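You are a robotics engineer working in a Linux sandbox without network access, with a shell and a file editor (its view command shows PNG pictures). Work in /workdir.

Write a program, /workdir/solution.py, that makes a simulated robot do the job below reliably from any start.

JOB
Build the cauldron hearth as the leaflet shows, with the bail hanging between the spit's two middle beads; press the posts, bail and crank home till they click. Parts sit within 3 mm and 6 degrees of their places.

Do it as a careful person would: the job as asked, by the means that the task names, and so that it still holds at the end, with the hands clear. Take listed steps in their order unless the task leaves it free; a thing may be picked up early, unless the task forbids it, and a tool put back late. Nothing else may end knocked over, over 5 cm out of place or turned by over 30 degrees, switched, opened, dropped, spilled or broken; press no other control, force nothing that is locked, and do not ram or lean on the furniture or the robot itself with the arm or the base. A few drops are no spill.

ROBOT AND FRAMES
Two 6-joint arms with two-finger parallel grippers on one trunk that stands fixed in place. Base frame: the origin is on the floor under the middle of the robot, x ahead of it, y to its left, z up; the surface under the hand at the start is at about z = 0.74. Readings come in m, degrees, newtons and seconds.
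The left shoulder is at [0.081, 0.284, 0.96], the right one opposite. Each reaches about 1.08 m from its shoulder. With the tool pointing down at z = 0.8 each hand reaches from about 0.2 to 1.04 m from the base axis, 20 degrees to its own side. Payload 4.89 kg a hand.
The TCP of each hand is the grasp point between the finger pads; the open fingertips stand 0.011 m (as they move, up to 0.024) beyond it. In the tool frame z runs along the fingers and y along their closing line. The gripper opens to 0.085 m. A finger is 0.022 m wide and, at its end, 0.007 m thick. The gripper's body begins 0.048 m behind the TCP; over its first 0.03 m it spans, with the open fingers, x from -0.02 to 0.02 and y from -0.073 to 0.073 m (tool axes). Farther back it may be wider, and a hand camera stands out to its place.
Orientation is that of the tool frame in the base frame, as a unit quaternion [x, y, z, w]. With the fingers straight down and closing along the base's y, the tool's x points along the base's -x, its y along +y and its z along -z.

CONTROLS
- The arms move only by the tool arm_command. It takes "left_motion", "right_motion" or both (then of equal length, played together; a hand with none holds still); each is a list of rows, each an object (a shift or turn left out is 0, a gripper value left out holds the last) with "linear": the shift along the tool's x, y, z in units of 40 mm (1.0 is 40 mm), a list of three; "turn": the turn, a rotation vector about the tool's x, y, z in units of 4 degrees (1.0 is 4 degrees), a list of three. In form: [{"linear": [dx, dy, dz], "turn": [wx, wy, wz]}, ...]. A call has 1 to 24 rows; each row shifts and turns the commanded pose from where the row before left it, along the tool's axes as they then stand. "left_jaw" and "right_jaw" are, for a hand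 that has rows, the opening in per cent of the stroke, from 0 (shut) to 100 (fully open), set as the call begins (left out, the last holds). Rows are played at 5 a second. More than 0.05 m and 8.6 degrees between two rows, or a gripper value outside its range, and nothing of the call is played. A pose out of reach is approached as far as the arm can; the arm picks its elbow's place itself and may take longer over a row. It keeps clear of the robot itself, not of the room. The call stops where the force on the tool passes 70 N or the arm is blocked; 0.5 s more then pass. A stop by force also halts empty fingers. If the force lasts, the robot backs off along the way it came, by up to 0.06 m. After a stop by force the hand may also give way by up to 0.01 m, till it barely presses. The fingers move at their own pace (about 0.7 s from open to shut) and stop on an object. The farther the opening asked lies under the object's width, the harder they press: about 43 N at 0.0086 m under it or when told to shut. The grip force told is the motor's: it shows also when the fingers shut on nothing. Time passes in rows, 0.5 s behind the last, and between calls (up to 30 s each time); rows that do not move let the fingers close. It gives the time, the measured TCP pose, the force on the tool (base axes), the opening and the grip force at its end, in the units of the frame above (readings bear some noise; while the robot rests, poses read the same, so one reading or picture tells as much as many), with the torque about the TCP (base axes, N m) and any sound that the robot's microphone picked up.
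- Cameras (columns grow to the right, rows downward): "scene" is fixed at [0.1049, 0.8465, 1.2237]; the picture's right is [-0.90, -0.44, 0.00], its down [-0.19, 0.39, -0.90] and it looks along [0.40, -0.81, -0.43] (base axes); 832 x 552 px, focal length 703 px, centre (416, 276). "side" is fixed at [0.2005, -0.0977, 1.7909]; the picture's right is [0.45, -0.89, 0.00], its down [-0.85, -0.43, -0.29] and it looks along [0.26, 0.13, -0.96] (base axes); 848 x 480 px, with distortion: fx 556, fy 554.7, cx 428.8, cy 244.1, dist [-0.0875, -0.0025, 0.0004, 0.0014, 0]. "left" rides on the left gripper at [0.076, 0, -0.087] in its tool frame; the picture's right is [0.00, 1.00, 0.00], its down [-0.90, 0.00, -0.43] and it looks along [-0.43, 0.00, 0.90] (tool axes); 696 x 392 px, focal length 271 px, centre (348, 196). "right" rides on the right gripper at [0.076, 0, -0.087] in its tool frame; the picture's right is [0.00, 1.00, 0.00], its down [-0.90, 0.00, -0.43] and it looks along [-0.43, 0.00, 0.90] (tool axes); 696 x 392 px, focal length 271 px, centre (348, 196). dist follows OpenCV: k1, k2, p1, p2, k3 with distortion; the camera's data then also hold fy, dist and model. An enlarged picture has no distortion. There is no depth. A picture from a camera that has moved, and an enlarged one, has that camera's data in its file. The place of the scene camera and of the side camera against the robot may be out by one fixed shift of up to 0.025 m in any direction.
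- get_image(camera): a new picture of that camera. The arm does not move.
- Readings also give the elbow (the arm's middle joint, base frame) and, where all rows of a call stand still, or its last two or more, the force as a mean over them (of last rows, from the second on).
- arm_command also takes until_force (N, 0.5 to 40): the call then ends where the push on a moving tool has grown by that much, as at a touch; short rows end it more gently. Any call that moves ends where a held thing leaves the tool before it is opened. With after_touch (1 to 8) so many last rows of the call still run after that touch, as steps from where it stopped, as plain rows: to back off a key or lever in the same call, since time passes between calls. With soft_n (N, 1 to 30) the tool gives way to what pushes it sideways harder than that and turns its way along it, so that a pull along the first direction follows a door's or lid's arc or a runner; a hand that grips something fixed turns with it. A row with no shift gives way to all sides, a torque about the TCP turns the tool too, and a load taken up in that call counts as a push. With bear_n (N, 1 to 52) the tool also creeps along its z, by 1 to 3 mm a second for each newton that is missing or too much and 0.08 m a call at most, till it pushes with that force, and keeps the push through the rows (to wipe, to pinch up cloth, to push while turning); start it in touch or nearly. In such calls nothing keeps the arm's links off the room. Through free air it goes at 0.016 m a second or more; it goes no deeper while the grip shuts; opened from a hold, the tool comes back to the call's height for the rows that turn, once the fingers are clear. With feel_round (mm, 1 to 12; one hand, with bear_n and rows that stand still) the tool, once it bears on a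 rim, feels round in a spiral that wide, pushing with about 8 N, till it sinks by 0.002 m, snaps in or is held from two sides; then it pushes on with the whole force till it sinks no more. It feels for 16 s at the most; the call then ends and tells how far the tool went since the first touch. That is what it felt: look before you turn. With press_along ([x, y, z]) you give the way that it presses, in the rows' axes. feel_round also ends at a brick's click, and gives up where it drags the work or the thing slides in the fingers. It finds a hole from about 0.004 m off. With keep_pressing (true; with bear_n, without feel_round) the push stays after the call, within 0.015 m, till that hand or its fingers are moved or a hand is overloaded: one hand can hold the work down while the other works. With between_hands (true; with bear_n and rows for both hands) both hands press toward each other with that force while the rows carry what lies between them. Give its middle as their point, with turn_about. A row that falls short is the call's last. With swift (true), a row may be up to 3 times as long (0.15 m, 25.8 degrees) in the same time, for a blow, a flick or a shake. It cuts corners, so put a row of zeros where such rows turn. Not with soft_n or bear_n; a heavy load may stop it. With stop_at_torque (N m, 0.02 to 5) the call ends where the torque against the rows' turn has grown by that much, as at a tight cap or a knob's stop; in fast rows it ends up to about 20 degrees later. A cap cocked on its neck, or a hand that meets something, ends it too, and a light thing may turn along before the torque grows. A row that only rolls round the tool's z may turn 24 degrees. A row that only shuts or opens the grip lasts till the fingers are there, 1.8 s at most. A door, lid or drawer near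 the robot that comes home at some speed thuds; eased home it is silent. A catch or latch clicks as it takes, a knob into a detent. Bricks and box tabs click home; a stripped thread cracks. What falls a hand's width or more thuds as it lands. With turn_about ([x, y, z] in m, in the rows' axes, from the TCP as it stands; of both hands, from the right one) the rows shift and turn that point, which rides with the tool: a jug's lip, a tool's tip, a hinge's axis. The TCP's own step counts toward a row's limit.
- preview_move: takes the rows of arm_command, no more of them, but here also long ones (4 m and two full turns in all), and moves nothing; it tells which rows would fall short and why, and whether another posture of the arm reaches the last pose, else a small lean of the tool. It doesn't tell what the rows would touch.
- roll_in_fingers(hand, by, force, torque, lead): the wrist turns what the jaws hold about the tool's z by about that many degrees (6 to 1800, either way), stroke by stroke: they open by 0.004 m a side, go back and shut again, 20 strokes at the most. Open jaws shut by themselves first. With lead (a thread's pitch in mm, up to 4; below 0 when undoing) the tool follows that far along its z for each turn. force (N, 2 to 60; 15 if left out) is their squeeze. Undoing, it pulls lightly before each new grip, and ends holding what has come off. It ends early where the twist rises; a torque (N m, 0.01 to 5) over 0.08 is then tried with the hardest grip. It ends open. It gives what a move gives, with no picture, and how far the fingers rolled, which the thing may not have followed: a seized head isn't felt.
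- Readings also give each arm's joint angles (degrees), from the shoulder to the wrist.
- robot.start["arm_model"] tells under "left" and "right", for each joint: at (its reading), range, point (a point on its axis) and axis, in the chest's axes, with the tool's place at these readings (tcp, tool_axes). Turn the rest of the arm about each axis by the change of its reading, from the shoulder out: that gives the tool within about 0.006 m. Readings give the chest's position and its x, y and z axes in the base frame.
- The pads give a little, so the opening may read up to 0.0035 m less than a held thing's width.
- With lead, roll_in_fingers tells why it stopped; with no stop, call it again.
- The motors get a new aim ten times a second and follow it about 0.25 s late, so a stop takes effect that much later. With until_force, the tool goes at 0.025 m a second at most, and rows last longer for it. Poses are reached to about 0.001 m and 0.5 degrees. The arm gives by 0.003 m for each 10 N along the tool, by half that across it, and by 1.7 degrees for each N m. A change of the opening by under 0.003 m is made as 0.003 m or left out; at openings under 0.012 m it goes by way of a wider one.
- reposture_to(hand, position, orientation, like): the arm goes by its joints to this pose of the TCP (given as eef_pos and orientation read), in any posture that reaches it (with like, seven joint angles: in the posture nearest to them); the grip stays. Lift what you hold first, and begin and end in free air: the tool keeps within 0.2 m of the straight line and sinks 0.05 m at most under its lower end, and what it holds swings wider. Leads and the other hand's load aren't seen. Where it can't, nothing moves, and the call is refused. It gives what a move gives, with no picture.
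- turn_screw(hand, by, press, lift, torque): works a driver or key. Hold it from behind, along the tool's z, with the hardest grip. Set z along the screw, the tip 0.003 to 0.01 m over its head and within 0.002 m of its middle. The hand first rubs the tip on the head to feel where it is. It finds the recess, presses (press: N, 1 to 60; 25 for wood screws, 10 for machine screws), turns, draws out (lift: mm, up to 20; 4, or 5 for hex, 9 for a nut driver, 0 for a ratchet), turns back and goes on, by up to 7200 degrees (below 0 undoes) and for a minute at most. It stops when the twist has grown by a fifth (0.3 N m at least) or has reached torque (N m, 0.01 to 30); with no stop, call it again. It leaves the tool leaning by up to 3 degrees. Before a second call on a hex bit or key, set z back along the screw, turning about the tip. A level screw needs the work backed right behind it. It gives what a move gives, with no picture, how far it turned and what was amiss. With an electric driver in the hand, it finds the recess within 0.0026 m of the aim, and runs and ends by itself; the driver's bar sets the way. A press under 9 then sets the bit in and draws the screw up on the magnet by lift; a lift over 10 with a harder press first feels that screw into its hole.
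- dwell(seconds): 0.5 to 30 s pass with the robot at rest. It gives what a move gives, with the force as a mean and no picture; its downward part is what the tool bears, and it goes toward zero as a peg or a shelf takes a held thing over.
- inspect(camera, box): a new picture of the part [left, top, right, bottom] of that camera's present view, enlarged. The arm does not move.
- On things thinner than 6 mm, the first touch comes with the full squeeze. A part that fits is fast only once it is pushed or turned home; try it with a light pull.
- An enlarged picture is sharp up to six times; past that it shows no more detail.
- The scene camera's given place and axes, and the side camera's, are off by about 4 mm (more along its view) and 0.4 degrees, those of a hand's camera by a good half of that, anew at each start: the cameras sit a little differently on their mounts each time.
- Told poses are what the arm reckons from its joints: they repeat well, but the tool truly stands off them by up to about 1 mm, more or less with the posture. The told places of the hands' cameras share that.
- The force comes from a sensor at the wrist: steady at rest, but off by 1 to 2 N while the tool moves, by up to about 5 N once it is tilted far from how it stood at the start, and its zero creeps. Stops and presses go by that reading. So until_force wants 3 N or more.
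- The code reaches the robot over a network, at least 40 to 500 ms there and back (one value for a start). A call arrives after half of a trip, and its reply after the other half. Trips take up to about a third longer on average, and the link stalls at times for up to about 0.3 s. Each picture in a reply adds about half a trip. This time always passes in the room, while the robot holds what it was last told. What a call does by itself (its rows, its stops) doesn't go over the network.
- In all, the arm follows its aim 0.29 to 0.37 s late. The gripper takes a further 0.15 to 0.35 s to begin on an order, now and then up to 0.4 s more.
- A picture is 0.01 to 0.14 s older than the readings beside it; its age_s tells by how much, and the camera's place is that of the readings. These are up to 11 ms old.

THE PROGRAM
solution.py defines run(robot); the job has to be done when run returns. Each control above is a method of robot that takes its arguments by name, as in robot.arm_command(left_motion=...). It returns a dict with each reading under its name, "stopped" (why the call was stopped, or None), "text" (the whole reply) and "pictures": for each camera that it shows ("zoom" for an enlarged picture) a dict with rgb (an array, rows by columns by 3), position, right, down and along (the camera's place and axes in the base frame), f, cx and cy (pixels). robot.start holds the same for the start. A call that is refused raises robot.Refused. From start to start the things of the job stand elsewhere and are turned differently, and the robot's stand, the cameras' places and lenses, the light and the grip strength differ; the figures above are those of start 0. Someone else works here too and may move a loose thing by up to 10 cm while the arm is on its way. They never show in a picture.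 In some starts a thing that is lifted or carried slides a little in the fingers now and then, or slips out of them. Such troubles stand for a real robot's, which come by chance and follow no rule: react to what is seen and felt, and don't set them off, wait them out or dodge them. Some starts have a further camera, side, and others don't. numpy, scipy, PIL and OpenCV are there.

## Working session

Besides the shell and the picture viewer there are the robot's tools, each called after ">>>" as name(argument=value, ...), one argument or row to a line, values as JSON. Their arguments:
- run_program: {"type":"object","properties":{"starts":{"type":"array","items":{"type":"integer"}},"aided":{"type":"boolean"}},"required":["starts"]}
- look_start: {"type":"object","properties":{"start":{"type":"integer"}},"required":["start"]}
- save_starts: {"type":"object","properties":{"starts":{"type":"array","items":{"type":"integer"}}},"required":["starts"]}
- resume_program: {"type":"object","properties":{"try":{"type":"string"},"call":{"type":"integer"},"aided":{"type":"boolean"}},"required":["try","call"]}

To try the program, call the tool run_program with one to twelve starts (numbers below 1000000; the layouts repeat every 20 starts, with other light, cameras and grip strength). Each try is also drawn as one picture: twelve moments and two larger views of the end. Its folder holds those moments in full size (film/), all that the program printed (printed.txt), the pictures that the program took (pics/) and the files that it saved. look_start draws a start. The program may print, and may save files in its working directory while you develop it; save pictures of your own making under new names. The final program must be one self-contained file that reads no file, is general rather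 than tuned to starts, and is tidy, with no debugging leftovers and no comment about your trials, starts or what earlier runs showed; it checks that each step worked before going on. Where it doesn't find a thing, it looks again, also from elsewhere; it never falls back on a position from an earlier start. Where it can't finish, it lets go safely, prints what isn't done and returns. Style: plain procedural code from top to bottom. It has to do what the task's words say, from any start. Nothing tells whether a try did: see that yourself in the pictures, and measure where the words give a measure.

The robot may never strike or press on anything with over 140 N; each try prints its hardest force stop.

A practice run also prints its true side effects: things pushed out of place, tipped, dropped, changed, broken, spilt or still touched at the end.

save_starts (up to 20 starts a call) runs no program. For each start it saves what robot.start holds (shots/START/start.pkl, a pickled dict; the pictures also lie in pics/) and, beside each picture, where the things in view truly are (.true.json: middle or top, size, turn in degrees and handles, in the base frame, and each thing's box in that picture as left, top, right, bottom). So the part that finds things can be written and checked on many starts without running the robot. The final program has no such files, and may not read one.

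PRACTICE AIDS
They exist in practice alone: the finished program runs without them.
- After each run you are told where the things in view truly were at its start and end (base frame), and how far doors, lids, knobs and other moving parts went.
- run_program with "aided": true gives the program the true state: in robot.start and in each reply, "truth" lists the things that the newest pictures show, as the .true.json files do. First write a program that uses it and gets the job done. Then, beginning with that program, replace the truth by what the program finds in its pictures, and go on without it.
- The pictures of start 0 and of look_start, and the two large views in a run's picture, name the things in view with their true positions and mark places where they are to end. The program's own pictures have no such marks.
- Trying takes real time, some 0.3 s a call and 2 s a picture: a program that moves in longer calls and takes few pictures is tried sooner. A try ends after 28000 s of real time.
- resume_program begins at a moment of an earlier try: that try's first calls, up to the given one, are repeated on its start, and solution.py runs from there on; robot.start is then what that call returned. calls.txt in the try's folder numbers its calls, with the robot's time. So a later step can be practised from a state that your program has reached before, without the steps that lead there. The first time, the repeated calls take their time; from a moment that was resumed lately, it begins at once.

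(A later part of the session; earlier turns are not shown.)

```bash
cd /workdir/dev; ls; wc -l src/*; cat src/50_arm.py
```

```text
ck.py
devlog.py
e1.py
e10.py
e11.py
e12.py
e2.py
e3.py
e4.py
e5.py
e6.py
e7.py
e8.py
e9.py
eR.py
ed.py
kin.py
lib0.py
mk
mkr
mks
mont.py
old
src
st.py
t.py
t0.py
t1.py
t10.py
t2.py
t3.py
t4.py
t5.py
t6.py
t7.py
t8.py
t9.py
util.py
   71 src/10_geom.py
  109 src/20_shapes.py
  100 src/30_parts.py
  184 src/40_fit.py
  260 src/45_find.py
  222 src/50_arm.py
  221 src/60_plan.py
  166 src/70_survey.py
  333 src/80_steps.py
  197 src/85_spit.py
   77 src/90_main.py
 1940 total


# ---------------------------------------------------------------- the arms and the cameras

DOWN = frame([0, 0, 0], -Z, -X)
MOUNT = frame([0.0758, 0, -0.0874], [-0.43, 0, 0.9028], Y)
STROKE = 0.085
JOINTS = [0, 1, 3, 4, 5, 6]
STATE = {}
HANDS = {}
CAMERAS = {}


class Trouble(Exception):
    """A step went wrong; the text says how."""


class Moved(Trouble):
    """What a part was to go on has been moved."""


def connect(robot):
    STATE['robot'] = robot
    chest = np.array(robot.start['chest position'])
    for name, side in (('left', 1), ('right', -1)):
        model = robot.start['arm_model'][name]
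        axes = np.array(model['tool_axes'])
        HANDS[name] = dict(name=name, side=side, zero=np.array(model['at'])[JOINTS], load=None, barred=[],
                           limits=np.array(model['range'])[JOINTS], pivots=np.array(model['point'])[JOINTS] + chest,
                           axes=unit(np.array(model['axis'])[JOINTS]),
                           zero_pose=frame(model['tcp'] + chest, axes[2], axes[0]))
    for name in ('left', 'right', 'scene'):
        CAMERAS[name] = dict(correction=np.eye(4))
        CAMERAS[name]['first'] = as_view(robot.start['pictures'][name], CAMERAS[name])
    take_readings(robot.start)
    for hand in HANDS.values():
        hand.update(aim=hand['pose'], readings=0)


def other(hand):
    return HANDS['left' if hand['name'] == 'right' else 'right']


def take_readings(reply):
    for name, hand in HANDS.items():
        hand['pose'] = shift(reply[name + '_eef_pos'])
        hand['pose'][:3, :3] = Rotation.from_quat(reply[name + '_orientation']).as_matrix()
        hand['joints'] = np.array(reply[name + '_joint angles'])[JOINTS]
        hand['force'] = np.array(reply.get(name + '_mean force') or reply[name + '_wrist_force'])
        hand['width'] = reply[name + '_gripper_width']
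    STATE['clicked'] = STATE.get('clicked') or any(word in str(reply.get('heard')) for word in ('snap', 'click'))


def forward(hand, joints):
    """The tool's pose at these joint angles, with a point on each joint's axis and those axes."""
    T, pivots, axes = np.eye(4), [], []
    turns = Rotation.from_rotvec(hand['axes'] * np.radians(joints - hand['zero'])[:, None]).as_matrix()
    for R, pivot, axis in zip(turns, hand['pivots'], hand['axes']):
        pivots.append(apply(T, pivot))
        axes.append(T[:3, :3] @ axis)
        link = shift(pivot - R @ pivot)
        link[:3, :3] = R
        T = T @ link
    return T @ hand['zero_pose'], np.array(pivots), np.array(axes)


def room_by_stand(hand, T, wrist):
    """How much room is left between the robot's own stand and the hand at T, with its wrist."""
    shoulder, back = hand['pivots'][0], apply(T, [0, 0, -0.08])
    over = np.linalg.norm(np.maximum((np.array([back, wrist]) - shoulder - [0.04, 0, -0.16]) * [1, 0, 1], 0), axis=1)
    return min(*(over - [0.11, 0.065]), length((back - shoulder)[:2]) - 0.16)


def joints_for(hand, T, near=(0, 15, 110, 125, 90, 0), spare=6):
    """The joint angles that reach T with the elbow up, or None unless they have so many degrees to spare."""
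    if spare and any(length(twist_between(T, P) * [1, 1, 1, 0.1, 0.1, 0.1]) < 0.03 for P in hand['barred']):
        return None
    joints = np.array(near, float)
    weights = np.array([1, 1, 1, 0.25, 0.25, 0.25])
    for _ in range(30):
        now, pivots, axes = forward(hand, joints)
        error = twist_between(now, T)
        if length(error * weights) < 0.5 * MM:
            break
        spin = axes[5] @ error[3:]
        if abs(spin) > 0.3:
            joints[5] += np.degrees(spin)
            continue
        J = (np.c_[np.cross(axes, now[:3, 3] - pivots), axes] * weights).T
        step = np.degrees(np.linalg.solve(J.T @ J + 1e-5 * np.eye(6), J.T @ (error * weights)))
        joints += step * min(1, 20 / abs(step).max())
    else:
        return None
    joints[5] = (joints[5] + 180) % 360 - 180
    low = np.maximum(hand['limits'][:, 0], [-125, -65, 14, -66, 12, -180]) + spare
    high = np.minimum(hand['limits'][:, 1], [62, 95, 180, 265, 168, 180]) - spare
    fits = (joints > low).all() and (joints < high).all() and room_by_stand(hand, T, pivots[4]) > 3 * MM * spare
    return joints if fits else None


def between(A, B, step=0.04, degrees=8.0):
    """Evenly spaced poses from A (left out) to B."""
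    twist = twist_between(A, B)
    count = int(np.ceil(max(length(twist[:3]) / step, np.degrees(length(twist[3:])) / degrees, 0.5)))
    return [nudged(A, twist * (k + 1) / count) for k in range(count)]


def rows_to(hand, poses):
    steps = [twist_between(np.eye(4), inv(A) @ B) for A, B in zip([hand['aim']] + poses, poses)]
    return [dict(linear=(s[:3] / 0.04).tolist(), turn=(np.degrees(s[3:]) / 4).tolist()) for s in steps]


def play(hand, poses, opening=None, **options):
    """Sends the tool on through the poses, till a call is stopped. Gives why it was, or None."""
    if opening is not None:
        options[hand['name'] + '_jaw'] = float(np.clip(100 * opening / STROKE, 0, 100))
    rows = rows_to(hand, poses)
    for k in range(0, len(rows), 24):
        try:
            reply = STATE['robot'].arm_command(**{hand['name'] + '_motion': rows[k:k + 24]}, **options)
        except STATE['robot'].Refused as refusal:
            hand.update(aim=hand['pose'], readings=0)
            raise Trouble(f'a move was refused: {refusal}')
        take_readings(reply)
        if reply['stopped'] or 'bear_n' in options:
            hand.update(aim=hand['pose'], readings=0)
            return reply['stopped']
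    if length(twist_between(hand['aim'], poses[-1])) > 0.05:
        hand['readings'] = 0
    hand['aim'] = poses[-1]
    return None


def move_both(hand, T, U):
    """A short step of this hand to T and of the other one to U."""
    second = other(hand)
    stopped = play(hand, [T] * 3, **{second['name'] + '_motion': rows_to(second, [U] * 3)})
    second.update(aim=second['pose'] if stopped else U, readings=0)
    if stopped:
        raise Trouble(f'the hands were stopped: {stopped}')


def line(hand, T, step=0.015):
    return between(hand['aim'], T, step)


def set_jaw(hand, opening):
    play(hand, [hand['aim']], opening)


def sweep(hand, poses, opening=None):
    """A move through free air. The joints move in small steps, so the aim is taken as the mean of the readings."""
    stopped = play(hand, poses + poses[-1:] * 2, opening)
    if stopped:
        raise Trouble(f'the {hand["name"]} hand was stopped: {stopped}')
    hand['readings'] += 1
    error = twist_between(hand['aim'], hand['pose'])
    hand['aim'] = nudged(hand['aim'], error / (hand['readings'] if length(error[:3]) < MM else 1))


def settle(hand, T):
    """Brings the tool to T, which is near, and corrects what the arm falls short by."""
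    for _ in range(3):
        error = twist_between(hand['aim'], T)
        if length(error[:3]) < 0.15 * MM and length(error[3:]) < 0.003:
            return
        sweep(hand, line(hand, T))
    check_place(hand, T)


def check_place(hand, T):
    if length(twist_between(hand['pose'], T)[:3]) > 3 * MM:
        hand['barred'].append(T)
        raise Trouble(f'the {hand["name"]} hand does not get to its place')


def touch(hand, T, newtons=5, step=1.5 * MM):
    """Moves straight to T, gently. True if it met something on the way."""
    return bool(play(hand, line(hand, T, step), until_force=newtons))


def bear(hand, newtons, poses=None):
    """Pushes downward with this force, on the spot or while the tool goes through the poses."""
    play(hand, poses or [hand['aim']] * int(3 + newtons / 3), bear_n=newtons, press_along=(-hand['aim'][2, :3]).tolist())


def fingertip(width):
    """How far the fingertips stand beyond the TCP at this opening."""
    return np.sqrt(0.0571 ** 2 - (width / 2 - 0.0055) ** 2) - 0.0326


def fingers(width):
    """The shape of the two fingers in the tool's frame."""
    tip, inner = fingertip(width) / MM, width / 2 / MM
    corner = [(6.5 + 4.5 * np.cos(a), tip - 4.5 + 4.5 * np.sin(a)) for a in np.radians(np.arange(0, 91, 22.5))]
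    pad = plate(mirrored([(11, tip - 37.2)] + corner), inner, inner + 6.6)
    back = block((-9.3, 9.3), (tip - 46, tip - 6.7), (inner + 6.6, inner + 13))
    return shape([placed(piece, turn(Z, a) @ ON_EDGE) for piece in (pad, back) for a in (0, 180)])


def lens(name):
    """What a camera takes in as it stands now, without taking a picture."""
    camera = CAMERAS[name]
    told = HANDS[name]['pose'] @ MOUNT if name in HANDS else camera['first']['told']
    return dict(camera['first'], pose=told @ camera['correction'])


def enlarged(name, box):
    view = as_view(STATE['robot'].inspect(camera=name, box=[int(round(v)) for v in box])['pictures']['zoom'], CAMERAS[name])
    view['screens'] = [(fingers(hand['width']), hand['pose']) for hand in HANDS.values()]
    return view


def look(name, points, margin=8 * MM):
    """A picture from this camera, enlarged round the points."""
    camera = lens(name)
    size = np.array(camera['rgb'].shape[1::-1])
    pixels, depth = project(camera, np.reshape(points, (-1, 3)))
    low, high = np.clip(pixels.min(0), 0, size), np.clip(pixels.max(0), 0, size)
    half = size * np.clip(((high - low) / 2 + margin * camera['f'] / depth.mean()) / size, 1 / 12, 0.5).max()
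    middle = np.clip((low + high) / 2, half, size - half)
    return enlarged(name, [*(middle - half), *(middle + half)])
```

```bash
cd /workdir/dev; cat src/60_plan.py
```

```text
# ---------------------------------------------------------------- planning moves and grips

HIGH = 1.12


def hand_boxes(width, spread):
    """Boxes (low and high corner, tool frame) round the half of the hand at y > 0, as it opens from width by spread."""
    tip, inner, outer = fingertip(width) / MM, width / 2 / MM, (width + spread) / 2 / MM
    return MM * np.array([[(-11, inner, tip - 38), (11, outer + 6.6, tip)],
                          [(-9.3, inner, tip - 46), (9.3, outer + 13.5, tip - 6.7)],
                          [(-20, inner, tip - 62), (20, outer + 36, tip - 33)],
                          [(-25, inner, -92), (25, 80, tip - 47)],
                          [(-25, 0, -100), (25, 50, -48)],
                          [(-46, 0, -200), (46, 46, -76)],
                          [(-62, 0, -130), (108, 24, -75)],
                          [(-70, 0, -310), (70, 70, -175)]])


def obstacles(without=()):
    """Points on all that stands above the ground, apart from these things."""
    points = np.concatenate([cloud_of(ROOM['leaflet'], ROOM['base'], *beside(THINGS, *without))] + ROOM['holders'])
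    return cKDTree(points[points[:, 2] > ground(points) + 1.5 * MM])


def clearance(T, boxes, around, load=None):
    """How far the hand at T, with its load (points in the tool's frame), is from the obstacles and from the ground."""
    local = apply(inv(T), around.data)
    local[:, 1] = abs(local[:, 1])
    local = local[((local > boxes.min((0, 1)) - 0.03) & (local < boxes.max((0, 1)) + 0.03)).all(1)][:, None]
    gap = np.linalg.norm(np.maximum(np.maximum(boxes[:, 0] - local, local - boxes[:, 1]), 0), axis=2).min(initial=0.03)
    shares = np.indices((3, 3, 2)).reshape(3, -1).T[:, None] / [2, 2, 1]
    points = (boxes[:, 0] + shares * (boxes[:, 1] - boxes[:, 0])).reshape(-1, 3)
    points = apply(T, np.r_[points, points * [1, -1, 1]])
    if load is not None:
        gap = min(gap, around.query(apply(T, load), distance_upper_bound=0.03)[0].min())
        points = np.r_[points, apply(T, load)]
    return gap, (points[:, 2] - ground(points)).min()


def carried(hand):
    """What the hand holds, with all that hangs on it."""
    return family(hand['load']) if hand['load'] else []


def raised(T, z):
    return shift(0, 0, z - T[2, 3]) @ T


def route(hand, T, opening, step=0.045):
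    """Poses from where the tool is to T, by the lowest way that is free. None if there is none."""
    start, end, here = hand['joints'], joints_for(hand, T, spare=2), hand['pose']
    if end is None:
        return None
    misfit = twist_between(forward(hand, start)[0], here)
    shares = np.linspace(0, 1, int(max(abs(end - start).max() / 6, length((T - here)[:3, 3]) / 0.025)) + 2)
    arc = [nudged(forward(hand, start + (end - start) * s)[0], misfit * (1 - s)) for s in shares[:-1]] + [T]
    aside = unit(np.cross((T - here)[:3, 3], Z))
    boxes = hand_boxes(min(hand['width'], opening), abs(hand['width'] - opening))
    around, load = obstacles(carried(hand)), None
    if hand['load']:
        move_thing(hand['load'], here @ hand['grip'])
        load = apply(inv(here), cloud_of(*carried(hand))[::3])
    least = min([MM] + [0.5 * min(clearance(P, boxes, around, load)) for P in (here, T)])

    def free(P):
        need = min([0.013] + [least + 0.3 * length((P - corner)[:2, 3]) for corner in (here, T)])
        return min(clearance(P, boxes, around, load)) >= need

    for level in np.arange(min(here[2, 3], T[2, 3]), HIGH + 0.08, 0.02):
        for bulge in (0, 0.06, -0.06, 0.12, -0.12) if hand['load'] and length((T - here)[:2, 3]) > 0.05 else (0,):
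            corners = [shift(aside * bulge * np.sin(np.pi * s)) @ raised(P, max(P[2, 3], level)) for s, P in zip(shares, arc)]
            legs = [(A, B) for A, B in zip([here] + corners, corners + [T]) if length(twist_between(A, B)) > 1e-5]
            if all(free(P) for A, B in legs[::-1] for P in between(A, B, 0.015)) and reachable(hand, corners):
                return [P for A, B in legs for P in between(A, B, step, 180 * step)] or [T]
    return None


def reachable(hand, poses):
    joints = hand['joints']
    for T in poses:
        joints = joints_for(hand, T, joints, 0)
        if joints is None:
            return False
    return True


def travel(hand, T, opening=None):
    step = (0.045, 0.03, 0.012)[min(2, len(carried(hand)))]
    poses = route(hand, T, hand['width'] if opening is None else opening, step)
    if poses is None:
        raise Trouble(f'the {hand["name"]} hand has no free way')
    sweep(hand, poses, opening)
    if length(twist_between(hand['pose'], T)) > 0.005:
        settle(hand, T)


def parking(hand):
    return shift(0.62, 0.56 * hand['side'], HIGH) @ DOWN


def park(hand):
    if length(twist_between(hand['pose'], parking(hand))) > 0.02:
        travel(hand, parking(hand))


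def hold(point, width, depth, spins=(0,), lean=0, swing=168, ways=None, cost=0.0, roll=0):
    """Grips round a point (mm) of a part: the fingers close along its y, rolled about x or spun about z, and reach depth beyond it.

    They lean about the closing line, by up to swing degrees more or less.
    ways: (lean, depth, the pads' offset sideways, cost) for each grip.
    """
    pads = [(depth * share, offset, 4 * (1 - share) ** 2 + abs(offset) / 12) for share in (1, 0.6, 0.25) for offset in (0, 6, -6)]
    pads += [(min(1.5, depth), side * (11 - min(1.5, depth)), 4) for side in (1, -1)]
    ways = ways or [(lean + a, deep, offset, extra + min(abs(a) / 40, 1.3) ** 2)
                    for a in range(-swing, swing + 1, 12) for deep, offset, extra in pads]
    return [dict(tool=at(*point) @ turn(X, roll) @ turn(Z, spin) @ turn(Y, a) @ DOWN @ at(offset, 0, deep - fingertip(width * MM) / MM),
                 width=width * MM, cost=cost + extra) for spin in spins for a, deep, offset, extra in ways]


def across_crank(side, skew):
    """Grips on the hub and the handle of a crank that lies on this side, its arm sloping down by skew degrees."""
    point = np.array([20.8, 0, 12]) - 12.1 * bearing(side * skew)
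    return sum((hold(point, 30.6, 2.2, (side * (90 + skew) + spin,), lean, 48, cost=abs(skew - 10) / 12)
                for spin, lean in ((0, 90), (180, -90))), [])


def fits_round(name, grip):
    """Whether the hand meets the part with nothing but the faces of its pads."""
    local, boxes = apply(inv(grip['tool']), KINDS[name]['cloud'])[:, None], hand_boxes(grip['width'], 8 * MM)
    local[..., 1] = abs(local[..., 1])
    return not ((local > boxes[:, 0] + MM) & (local < boxes[:, 1] - MM)).all(2).any()


GRIPS = {name: [grip for grip in grips if fits_round(name, grip)] for name, grips in {
    'light': hold((0, 0, 10), 35.6, 4),
    'stone': hold((0, 0, 7.5), 21.6, 5) + hold((0, 0, 4.5), 21.4, 3, cost=2),
    'pumpkin': hold((0, 0, 9.5), 27.2, 5.5),
    'broom': hold((0, 0, 62), 4.8, 12) + hold((0, 0, 55), 4.8, 3, cost=1),
    'headstone': hold((0, 0, 26), 6, 12) + hold((0, 0, 22), 28, 3, (90,), cost=2),
    'post': hold((0, 0, 124), 6, 12) + hold((0, 0, 90), 14.6, 2.4, (90,), cost=2),
    'cauldron': hold((0, 0, 85), 2.8, 10),
    'plug': hold((0, 0, 40.5), 14, 3.5, (0, 30), swing=12) + hold((0, 0, 19), 38.8, 8, (0, 15, 30, 45), cost=2),
    'bail': hold((0, 0, 56), 2.8, 10) + hold((0, 0, 22), 66.8, 0.5, (90,), lean=6, cost=2),
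    'spit': hold((0, 0, 93), 3.3, 0, (180,), ways=[(-75, 7, 0, 0), (-90, 7, 0, 1), (-75, 2.5, 0, 2), (-90, 4, 0, 3)]),
    'big gear': hold((0, 0, 3), 10.8, 0, ways=[(34, 0, 11, 0)]) + hold((0, 0, 1.2), 36.6, 4, cost=4),
    'little gear': hold((0, 0, 3), 10.4, 0, ways=[(34, 0, 11, 0)]) + hold((0, 0, 1.2), 24.6, 4, cost=4),
    'crank': [grip for side in (1, -1) for skew in (10, 22, -2) for grip in across_crank(side, skew)]
    + hold((8.5, 0, 4), 31, 3, (90, -90), cost=3)
    + [grip for roll in (0, 90, -90) for grip in hold((0, 0, 7), 14, 4, (0, 180), swing=48, cost=3, roll=roll)],
}.items()}


def alike(name, step=15):
    """The turns about its z that leave a thing as it was."""
    symmetry = KINDS[name]['symmetry']
    return [turn(Z, a) for a in np.arange(0, 360, 360 / symmetry if symmetry else step)]


def way_out(T):
    """The direction nearest to up in which the open fingers slide off what they held."""
    return unit(Z - T[2, 1] * T[:3, 1])


def tilt_cost(rise):
    """What speaks against a tool whose z axis has this upward part."""
    tilt = np.degrees(np.arccos(np.clip(-rise, -1, 1)))
    return (tilt / 35) ** 2 if tilt < 62 else np.inf


def best_of(hand, options, boxes, around):
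    """The cost and the number of the best of these options, each a pose of the tool and the way to get clear of it."""
    best = (np.inf, None)
    for k, (T, away) in enumerate(options):
        if tilt_cost(T[2, 2]) >= best[0]:
            continue
        gap, height = clearance(T, boxes, around)
        cost = tilt_cost(T[2, 2]) + 2 * max(0, 1 - gap / 0.008)
        joints = joints_for(hand, T) if min(gap, height) > 0.6 * MM and cost < best[0] else None
        if joints is not None:
            cost += 0.3 * (joints[5] / 120) ** 2 + abs(joints[5] - hand['joints'][5]) / 400
            if cost < best[0] and joints_for(hand, shift(away) @ T, joints) is not None and all(
                    min(clearance(shift(away * share) @ T, boxes, around)) > 0.6 * MM for share in (0.25, 0.5, 1)):
                best = (cost, k)
    return best


def loosened(width):
    return max(width + 6 * MM, 14 * MM)


def best_goal(hand, goals, grip, width, around):
    """The cost and the number of the goal at which a thing with this pose in the tool is best let go."""
    options = [(T @ inv(grip), 0.03 * (T[:3, 2] if T[2, 3] > ROOM['table'] + 0.1 else Z)) for T in goals]
    return best_of(hand, options, hand_boxes(width, loosened(width) - width), around)


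def plan_grip(thing, goals, hands):
    """The best hand and grip to take a thing and put it at one of the goals, or None."""
    around, best, plans = obstacles(family(thing)), dict(cost=np.inf), []
    level = turn(Z, 0 if thing['kind']['symmetry'] else heading(thing['pose'][2, :3]))
    poses = [thing['pose'] @ level @ spin for spin in alike(thing['name'])]
    ups = [np.array([T[2, :3] for T in group]) for group in (poses, goals)]
    for grip in GRIPS[thing['name']]:
        least = sum(tilt_cost((up @ grip['tool'][:3, 2]).min()) for up in ups)
        for hand in hands:
            cost = grip['cost'] + max(0, -8 * hand['side'] * (middle_of(thing) - middle_of(ROOM['base']))[1])
            plans.append(dict(grip, cost=cost, least=cost + least, hand=hand))
    for plan in sorted(plans, key=lambda plan: plan['least']):
        if plan['least'] + 1.2 >= best['cost']:
            break
        hand, width = plan['hand'], plan['width']
        options = [(T @ plan['tool'], 0.045 * way_out(T @ plan['tool'])) for T in poses]
        cost, k = best_of(hand, options, hand_boxes(width, loosened(width + 4 * MM) - width), around)
        cost += plan['cost']
        if cost < best['cost']:
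            cost += best_goal(hand, goals, inv(plan['tool']), width, around)[0]
        if cost < best['cost']:
            best = dict(plan, cost=cost, pose=options[k][0], goals=goals)
    return best if 'hand' in best else None
```

```bash
cd /workdir/dev; cat src/80_steps.py
```

```text
# ---------------------------------------------------------------- taking a thing and putting it down

LUMPS = ('stone', 'pumpkin')
GEARS = ('big gear', 'little gear')
# From a tilt of up to so many degrees, these fall back upright.
TIPPING = {'light': 64, 'stone': 52, 'pumpkin': 46, 'plug': 46, 'big gear': 78, 'little gear': 72}


def two_views(hand, thing):
    """Close pictures of a thing from where the hand is and from a little aside."""
    boxes, around = hand_boxes(hand['width'], 0), obstacles()
    views = [look(hand['name'], cloud_of(thing), 0.012)]
    for up, aside in ((15, 45), (15, -45), (50, 45), (50, -45), (60, 0)):
        T = at(0, 0, up) @ hand['pose'] @ at(0, aside)
        if joints_for(hand, T) is not None and all(min(clearance(P, boxes, around)) > 0.01 for P in line(hand, T)):
            sweep(hand, line(hand, T, 0.03))
            return views + [look(hand['name'], cloud_of(thing), 0.012)]
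    return views


def free_places(thing, up, rise=6 * MM):
    """Poses of a thing with this direction up, a little over the spots where the mat has most room."""
    grid = apply(ROOM['mat']['pose'], plan_grid((-0.21, -0.31), (0.04, 0.32), 0.02).reshape(-1, 3))
    taken = np.r_[obstacles(family(thing)).data, cloud_of(ROOM['base'])]
    room = np.minimum(cKDTree(taken[:, :2]).query(grid[:, :2])[0] - thing['kind']['radius'], 0.07)
    merit = room - 0.06 * np.linalg.norm((grid - middle_of(thing))[:, :2], axis=1)
    rest, places = resting(thing['kind'].get('bare', thing['kind']), up), []
    for _ in range(3):
        spot = grid[merit.argmax()]
        outward = heading((spot - middle_of(ROOM['base'])) * Y) - heading(rest[:3, 2])
        ways = range(-30, 31, 15) if 80 < angle(up, Z) < 160 else range(0, 360, 30)
        places += [shift(spot + rise * Z) @ turn(Z, outward + a) @ rest for a in ways]
        merit[np.linalg.norm(grid - spot, axis=1) < 0.1] -= 0.1
    return places


def ready(thing):
    """Whether a thing can be taken as it lies. Those whose tilt doesn't show in the fingers have to stand level."""
    return thing['name'] not in LUMPS + GEARS or angle(thing['pose'][:3, 2], Z) < 4


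def plan_for(thing, goals, hands):
    """A grip that reaches one of the goals or, failing that, one that puts the thing down in a handier way."""
    plan, (upright, *sides) = ready(thing) and plan_grip(thing, goals, hands), thing['kind']['rests']
    tipped = [turn(Y, share * TIPPING[thing['name']])[:3, :3] @ Z for share in (0.4, 0.75) if thing['name'] in TIPPING]
    for up in [upright] + tipped + sides:
        plan = plan or plan_grip(thing, free_places(thing, up), [hand for hand in HANDS.values() if not hand['load']])
    if not plan:
        raise Trouble(f'there is no grip for the {thing["name"]}')
    return plan


def approach(thing, plan):
    """Brings the open hand to where it can go straight in to this grip."""
    T = plan['pose']
    tips = apply(T, [0, 0, fingertip(plan['width'])])
    height = max(0.045, cloud_of(*family(thing))[:, 2].max() - tips[2] + 0.025)
    park(other(plan['hand']))
    travel(plan['hand'], shift(way_out(T) * height) @ T, loosened(plan['width'] + 4 * MM))


def reach_in(hand, T, width):
    """Goes straight in to a grip, and feels for the floor if the fingertips have to be close to it. False if blocked."""
    near = shift(8 * MM * way_out(T)) @ T
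    if touch(hand, near, 8, 5 * MM):
        return False
    sweep(hand, [near])
    if touch(hand, T, 8, 3 * MM):
        return False
    check_place(hand, T)
    if clearance(T, hand_boxes(width, 0)[:1], obstacles())[1] < 1.2 * MM:
        touch(hand, at(0, 0, -5) @ T, 3, MM)
        log('floor', tw(T, hand['pose']), hand['force'])
        sweep(hand, [at(0, 0, 0.4) @ hand['aim'] @ shift(0, 0, fingertip(hand['width']) - fingertip(width))])
    return True


def grip(thing, plan):
    """Goes in to a grip, shuts the fingers and lifts. False if the fingers do not come round the thing."""
    hand, T, above = plan['hand'], plan['pose'], plan['hand']['aim']
    log('grip', thing['name'], hand['name'], 'cost', round(plan['cost'], 2), 'tilt', round(angle(T[:3, 2], -Z)), T[:3, 3], 'in part', plan['tool'][:3, 2], plan['width'])
    if reach_in(hand, T, plan['width']):
        set_jaw(hand, 0)
        log('closed', hand['width'], hand['force'], twist_between(T, hand['pose'])[:3] / MM)
        if abs(hand['width'] - plan['width']) < min(2 * MM, 0.4 * plan['width']):
            offset = shift((inv(hand['pose']) @ T)[:3, 3] * [1, 0, 1])
            hand.update(load=thing, grip=offset @ inv(plan['tool']), gripping=hand['width'],
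                        origin=(thing['kind'], T @ inv(plan['tool'])))
            thing.update(kind=thing['kind'].get('bare', thing['kind']), on=None)
            carry(hand, line(hand, at(0, 0, 35) @ hand['aim'], 0.008))
            return True
        set_jaw(hand, loosened(plan['width'] + 4 * MM))
    log('MISSED', thing['name'])
    sweep(hand, line(hand, above))
    return False


def take(thing, goals, hands):
    """Grips a thing so that it can be put at one of the goals, and lifts it. Gives the hand that holds it."""
    misses = 0
    for _ in range(7):
        for hand in hands:
            if hand['load'] is thing:
                return hand
        plan = plan_for(thing, goals, hands)
        hand, direct = plan['hand'], plan['goals'] is goals
        approach(thing, plan)
        if not thing['on'] and not refit(thing, screen(two_views(hand, thing), thing)):
            raise Trouble(f'the {thing["name"]} is not where it was')
        plan = (ready(thing) or not direct) and plan_grip(thing, plan['goals'], [hand])
        if plan:
            approach(thing, plan)
            if not grip(thing, plan):
                misses += 1
            elif not direct:
                put_down(hand, plan['goals'])
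        if misses > 1:
            break
    raise Trouble(f'the {thing["name"]} cannot be gripped')


def carry(hand, poses):
    sweep(hand, poses)
    check_load(hand)


def check_load(hand):
    move_thing(hand['load'], hand['pose'] @ hand['grip'])
    if hand['width'] < 0.5 * hand['gripping']:
        raise Trouble(f'the {hand["load"]["name"]} has slipped out')


def choose(hand, poses):
    """The number of the pose at which the load is best let go."""
    k = best_goal(hand, poses, hand['grip'], hand['width'], obstacles(carried(hand)))[1]
    if k is None:
        raise Trouble(f'the {hand["load"]["name"]} is not held in a way that lets it be put in its place')
    return k


def let_go(hand, host, pose, away):
    move_thing(hand['load'], pose)
    hand['load']['on'], hand['load'] = host, None
    set_jaw(hand, loosened(hand['gripping']))
    sweep(hand, line(hand, shift(away) @ hand['aim']))


def put_down(hand, places):
    place = places[choose(hand, places)]
    T = place @ inv(hand['grip'])
    log('put down', hand['load']['name'], place[:3, 3], 'tilt', round(angle(place[:3, 2], Z)), 'tool', round(angle(T[:3, 2], -Z)))
    travel(hand, at(0, 0, 18) @ T)
    room = clearance(T, hand_boxes(hand['width'], 0), obstacles())[1]
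    touch(hand, shift(-min(room, 0.02) * Z) @ T, 3, 3 * MM)
    log('  let go at', tw(T, hand['pose']), round(room / MM, 1))
    check_load(hand)
    let_go(hand, None, laid(hand['load']['kind'], place), 0.04 * way_out(T))


def set_aside(hand):
    """Puts the load down on the mat, in a way that it can lie or else just as it is held."""
    thing = hand['load']
    drop = cloud_of(thing)[:, 2].min() - cloud_of(*carried(hand))[:, 2].min()
    for up, rise in [(up, 0.004) for up in thing['kind']['rests']] + [(thing['pose'][2, :3], 0.015)]:
        places = free_places(thing, up, drop + rise)
        if best_goal(hand, places, hand['grip'], hand['width'], obstacles(carried(hand)))[1] is not None:
            break
    put_down(hand, places)


# ---------------------------------------------------------------- bringing a thing to its place

def compare(hand, thing, slack, hosts, points, tag, changes=()):
    """Fits a thing and its hosts to pictures of the points from the hand and from the scene camera.

    changes: shifts and turns of the thing to try unless it fits very well.
    Gives the thing's pose, or None if it is not there, and the first host's.
    """
    views = screen([look(hand['name'], points), look('scene', points)], thing, *hosts)
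    form, host = joined(hosts), hosts[0]
    trials = []

    def best_with(guesses, reach, handicap=0.02):
        for part_pose, host_pose in guesses:
            part = body(thing['kind']['form'], part_pose, *slack)
            seat, pair = body(form, host_pose, [2, 2, 0.8], [0.4, 0.4, 3]), [views[0], dict(views[1])]
            fit(pair, [part, seat], reach * MM, [(pair[1:], 1.5, 0.02)])
            trials.append((part['score'] + seat['score'] - handicap, part, seat, pair))
        return max(trials, key=lambda trial: trial[0])[1:]

    part, seat, pair = best_with([(thing['pose'], host['pose'])], 4, 0)
    if min(part['score'], seat['score']) < 0.6:
        part, seat, pair = best_with([(thing['pose'], host['pose'])], 10)
    if min(part['scores'], default=0) < 0.8:
        part, seat, pair = best_with([(thing['pose'] @ change, seat['pose']) for change in changes], 4, 0.04)
    if host['kind']['symmetry']:
        part, seat, pair = best_with([(part['pose'], host['pose'] @ twin) for twin in host['kind']['twins']], 4)
    if thing['kind']['symmetry']:
        part, seat, pair = best_with([(part['pose'] @ twin, seat['pose']) for twin in thing['kind']['twins']], 3)
    snap(tag + thing['name'], pair, [part, seat])
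    log(tag, thing['name'], np.round(part['scores'], 2), np.round(seat['scores'], 2), 'part', tw(thing['pose'], part['pose']), 'host', tw(host['pose'], seat['pose']), [t[1] is part for t in trials].index(True), len(trials))
    if max(seat['scores'], default=0) < 0.5:
        raise Moved(f'the {host["name"]} is not where it was')
    move_thing(host, nudged(host['pose'], twist_between(host['pose'], seat['pose']) * [1, 1, 0, 0, 0, 1]))
    return part['pose'] if max(part['scores'], default=0) > 0.48 else None, seat['pose']


def measure(hand, hosts, points):
    """Finds how the load sits in the fingers and where its hosts are, as this hand reckons. Gives the first one's pose."""
    check_load(hand)
    thing = hand['load']
    pads = hand['pose'] @ shift(0, 0, fingertip(hand['width']) - 6 * MM)
    lump, gear = thing['name'] in LUMPS, thing['name'] in GEARS
    slack = ([0.05, 0.05, 4], 0.05) if lump else ([2, 2, 0.05], 0.1, thing['pose']) if gear else ([2, 0.4, 2], [2, 6, 3], pads)
    ups = [thing['pose'][2, :3], hand['origin'][1][2, :3]]
    slides = [shift(-up * mm * MM) for up in ups[:1 + (angle(*ups) > 30)] for mm in (4, 9, 15)]
    part, seat = compare(hand, thing, slack, hosts, np.r_[cloud_of(thing), points], 'measure_', slides)
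    if part is None:
        raise Trouble(f'the {thing["name"]} is not to be made out in the fingers')
    if not lump or part[2, 3] < thing['pose'][2, 3] - 2.5 * MM:
        hand['grip'] = inv(hand['pose']) @ part
    return seat


def round_about(T):
    return apply(T, MM * np.array(ring(30, 0)))


def line_up(hand, hosts, goal, lead):
    """Brings the load to its goal (a pose in the first host's frame) shifted by lead. Gives the tool's pose for the goal."""
    back = shift(0.016 * unit(lead))
    travel(hand, back @ shift(lead) @ hosts[0]['pose'] @ goal @ inv(hand['grip']))
    for k in range(5):
        T = measure(hand, hosts, round_about(hosts[0]['pose'] @ goal)) @ goal @ inv(hand['grip'])
        error = length(twist_between(hand['aim'], shift(lead) @ T)[:3])
        if error > 3 * MM and touch(hand, shift(lead) @ T, 6, 4 * MM):
            log('touched early', tw(T, hand['pose']))
            carry(hand, line(hand, back @ hand['aim']))
            continue
        settle(hand, shift(lead) @ T)
        if k > 0 and error < 1.2 * MM or k > 2:
            return T
    raise Trouble(f'the {hand["load"]["name"]} cannot be lined up with its seat')


def misplacement(hand, thing, hosts, changes=()):
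    """By how much a thing is off the pose that it should have on its hosts (a twist), or None if it is not near that."""
    goal = inv(hosts[0]['pose']) @ thing['pose']
    part, seat = compare(hand, thing, (3, 5), hosts, np.r_[cloud_of(thing), round_about(thing['pose'])], 'sits_', changes)
    log('SITS', thing['name'], None if part is None else tw(seat @ goal, part))
    return None if part is None else twist_between(seat @ goal, part)


def short_of(hand, T, out):
    return (hand['pose'] - T)[:3, 3] @ out


def press_down(hand, thing, newtons):
    """Presses on the top of a thing with the shut fingers."""
    top = apply(thing['pose'], [0, 0, thing['kind']['cloud'][:, 2].max()]) + fingertip(0) * Z
    poses = [frame(top, -Z, side * thing['pose'][:3, 0]) for side in (1, -1)]
    k = best_of(hand, [(T, 0.045 * Z) for T in poses], hand_boxes(0, 0), obstacles(family(thing)))[1]
    if k is not None:
        travel(hand, at(0, 0, 45) @ poses[k], 0)
        touch(hand, at(0, 0, -8) @ poses[k])
        bear(hand, newtons)
        log('pressed', newtons, tw(poses[k], hand['pose']), hand['force'])
        sweep(hand, line(hand, at(0, 0, 45) @ poses[k]))


def work_in(hand, T, depth, degrees):
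    """Leans the load off the rim of its seat, slides its low corner against the seat's wall and rights it there."""
    foot = T @ hand['grip'] @ shift(0, 0, hand['load']['kind']['cloud'][:, 2].min() + depth)
    way = (foot @ turn(Z, degrees))[:3, 0]

    def leaning(offset, lean, rise=0.0):
        tilt = shift(foot[:3, 3]) @ turn(np.cross(Z, way), lean) @ shift(-foot[:3, 3])
        return shift(way * offset * MM + rise * MM * Z) @ tilt @ shift(depth * Z) @ T

    sweep(hand, line(hand, at(0, 0, 2) @ hand['aim']) + [leaning(-1.3, 4, 2.5)])
    touch(hand, leaning(-1.3, 4, -3), 4, MM)
    log('  leaned', tw(T, hand['pose']))
    path = [leaning(x, 4) for x in np.linspace(-1.3, 2.2, 10)] + [leaning(x, a) for x, a in np.linspace((2.2, 4), (0, 0), 9)]
    bear(hand, 5, [shift((hand['aim'] - path[0])[2, 3] * Z) @ P for P in path])


def insert(hand, host, goal, depth, click):
    """Lowers the load into its seat, which is so deep, and pushes till it clicks or is down. False if it doesn't go in."""
    for degrees in (0, 180, 45, 225) if hand['load']['name'] in LUMPS else (45, 225, 135, 315):
        T = line_up(hand, [host], goal, (depth + 3 * MM) * Z)
        STATE['clicked'] = False
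        touch(hand, at(0, 0, -3) @ T)
        log('in', tw(T, hand['pose']), hand['force'])
        check_load(hand)
        if short_of(hand, T, Z) > depth - 2.5 * MM and host is ROOM['base']:
            work_in(hand, T, depth, degrees)
            log('worked', tw(T, hand['pose']), hand['force'], DEV['text'])
        if short_of(hand, T, Z) < depth - 2.5 * MM or STATE['clicked']:
            for newtons in (10, 15, 20):
                if not (STATE['clicked'] if click else short_of(hand, T, Z) < MM):
                    bear(hand, newtons)
                    log('bear', newtons, tw(T, hand['pose']), hand['force'], DEV['text'])
            return True
        carry(hand, line(hand, at(0, 0, 8) @ hand['aim']))
    return False


def nearest_loose(name, point):
    """The thing of this name that a hand holds already, or else the loose one that is nearest to the point."""
    held = [hand['load'] for hand in HANDS.values() if hand['load'] and hand['load']['name'] == name]
    loose = [thing for thing in THINGS if thing['name'] == name and not thing['on']]
    return min(held or loose, key=lambda thing: length(middle_of(thing) - point))


def fit_in(name, host, goal, depth, click=False):
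    """Puts a part down into its seat on the host, so many mm deep, and sees that it sits there."""
    thing = nearest_loose(name, (host['pose'] @ goal)[:3, 3])
    goals = [goal @ spin for spin in alike(name)]
    hand = take(thing, [host['pose'] @ goal for goal in goals], list(HANDS.values()))
    goal = goals[choose(hand, [host['pose'] @ goal for goal in goals])]
    if not insert(hand, host, goal, depth * MM, click):
        raise Trouble(f'the {name} does not go in')
    let_go(hand, host, host['pose'] @ goal, 0.045 * Z)
    for force in (30, 50, 50, None):
        error = misplacement(hand, thing, [host])
        if error is not None and length(error[:3]) < 1.8 * MM and (STATE['clicked'] or not click or force is None):
            return
        if force and (error is not None or name == 'plug'):
            press_down(hand, thing, force)
    thing['on'] = None
    raise Trouble(f'the {name} does not sit in its place')
```

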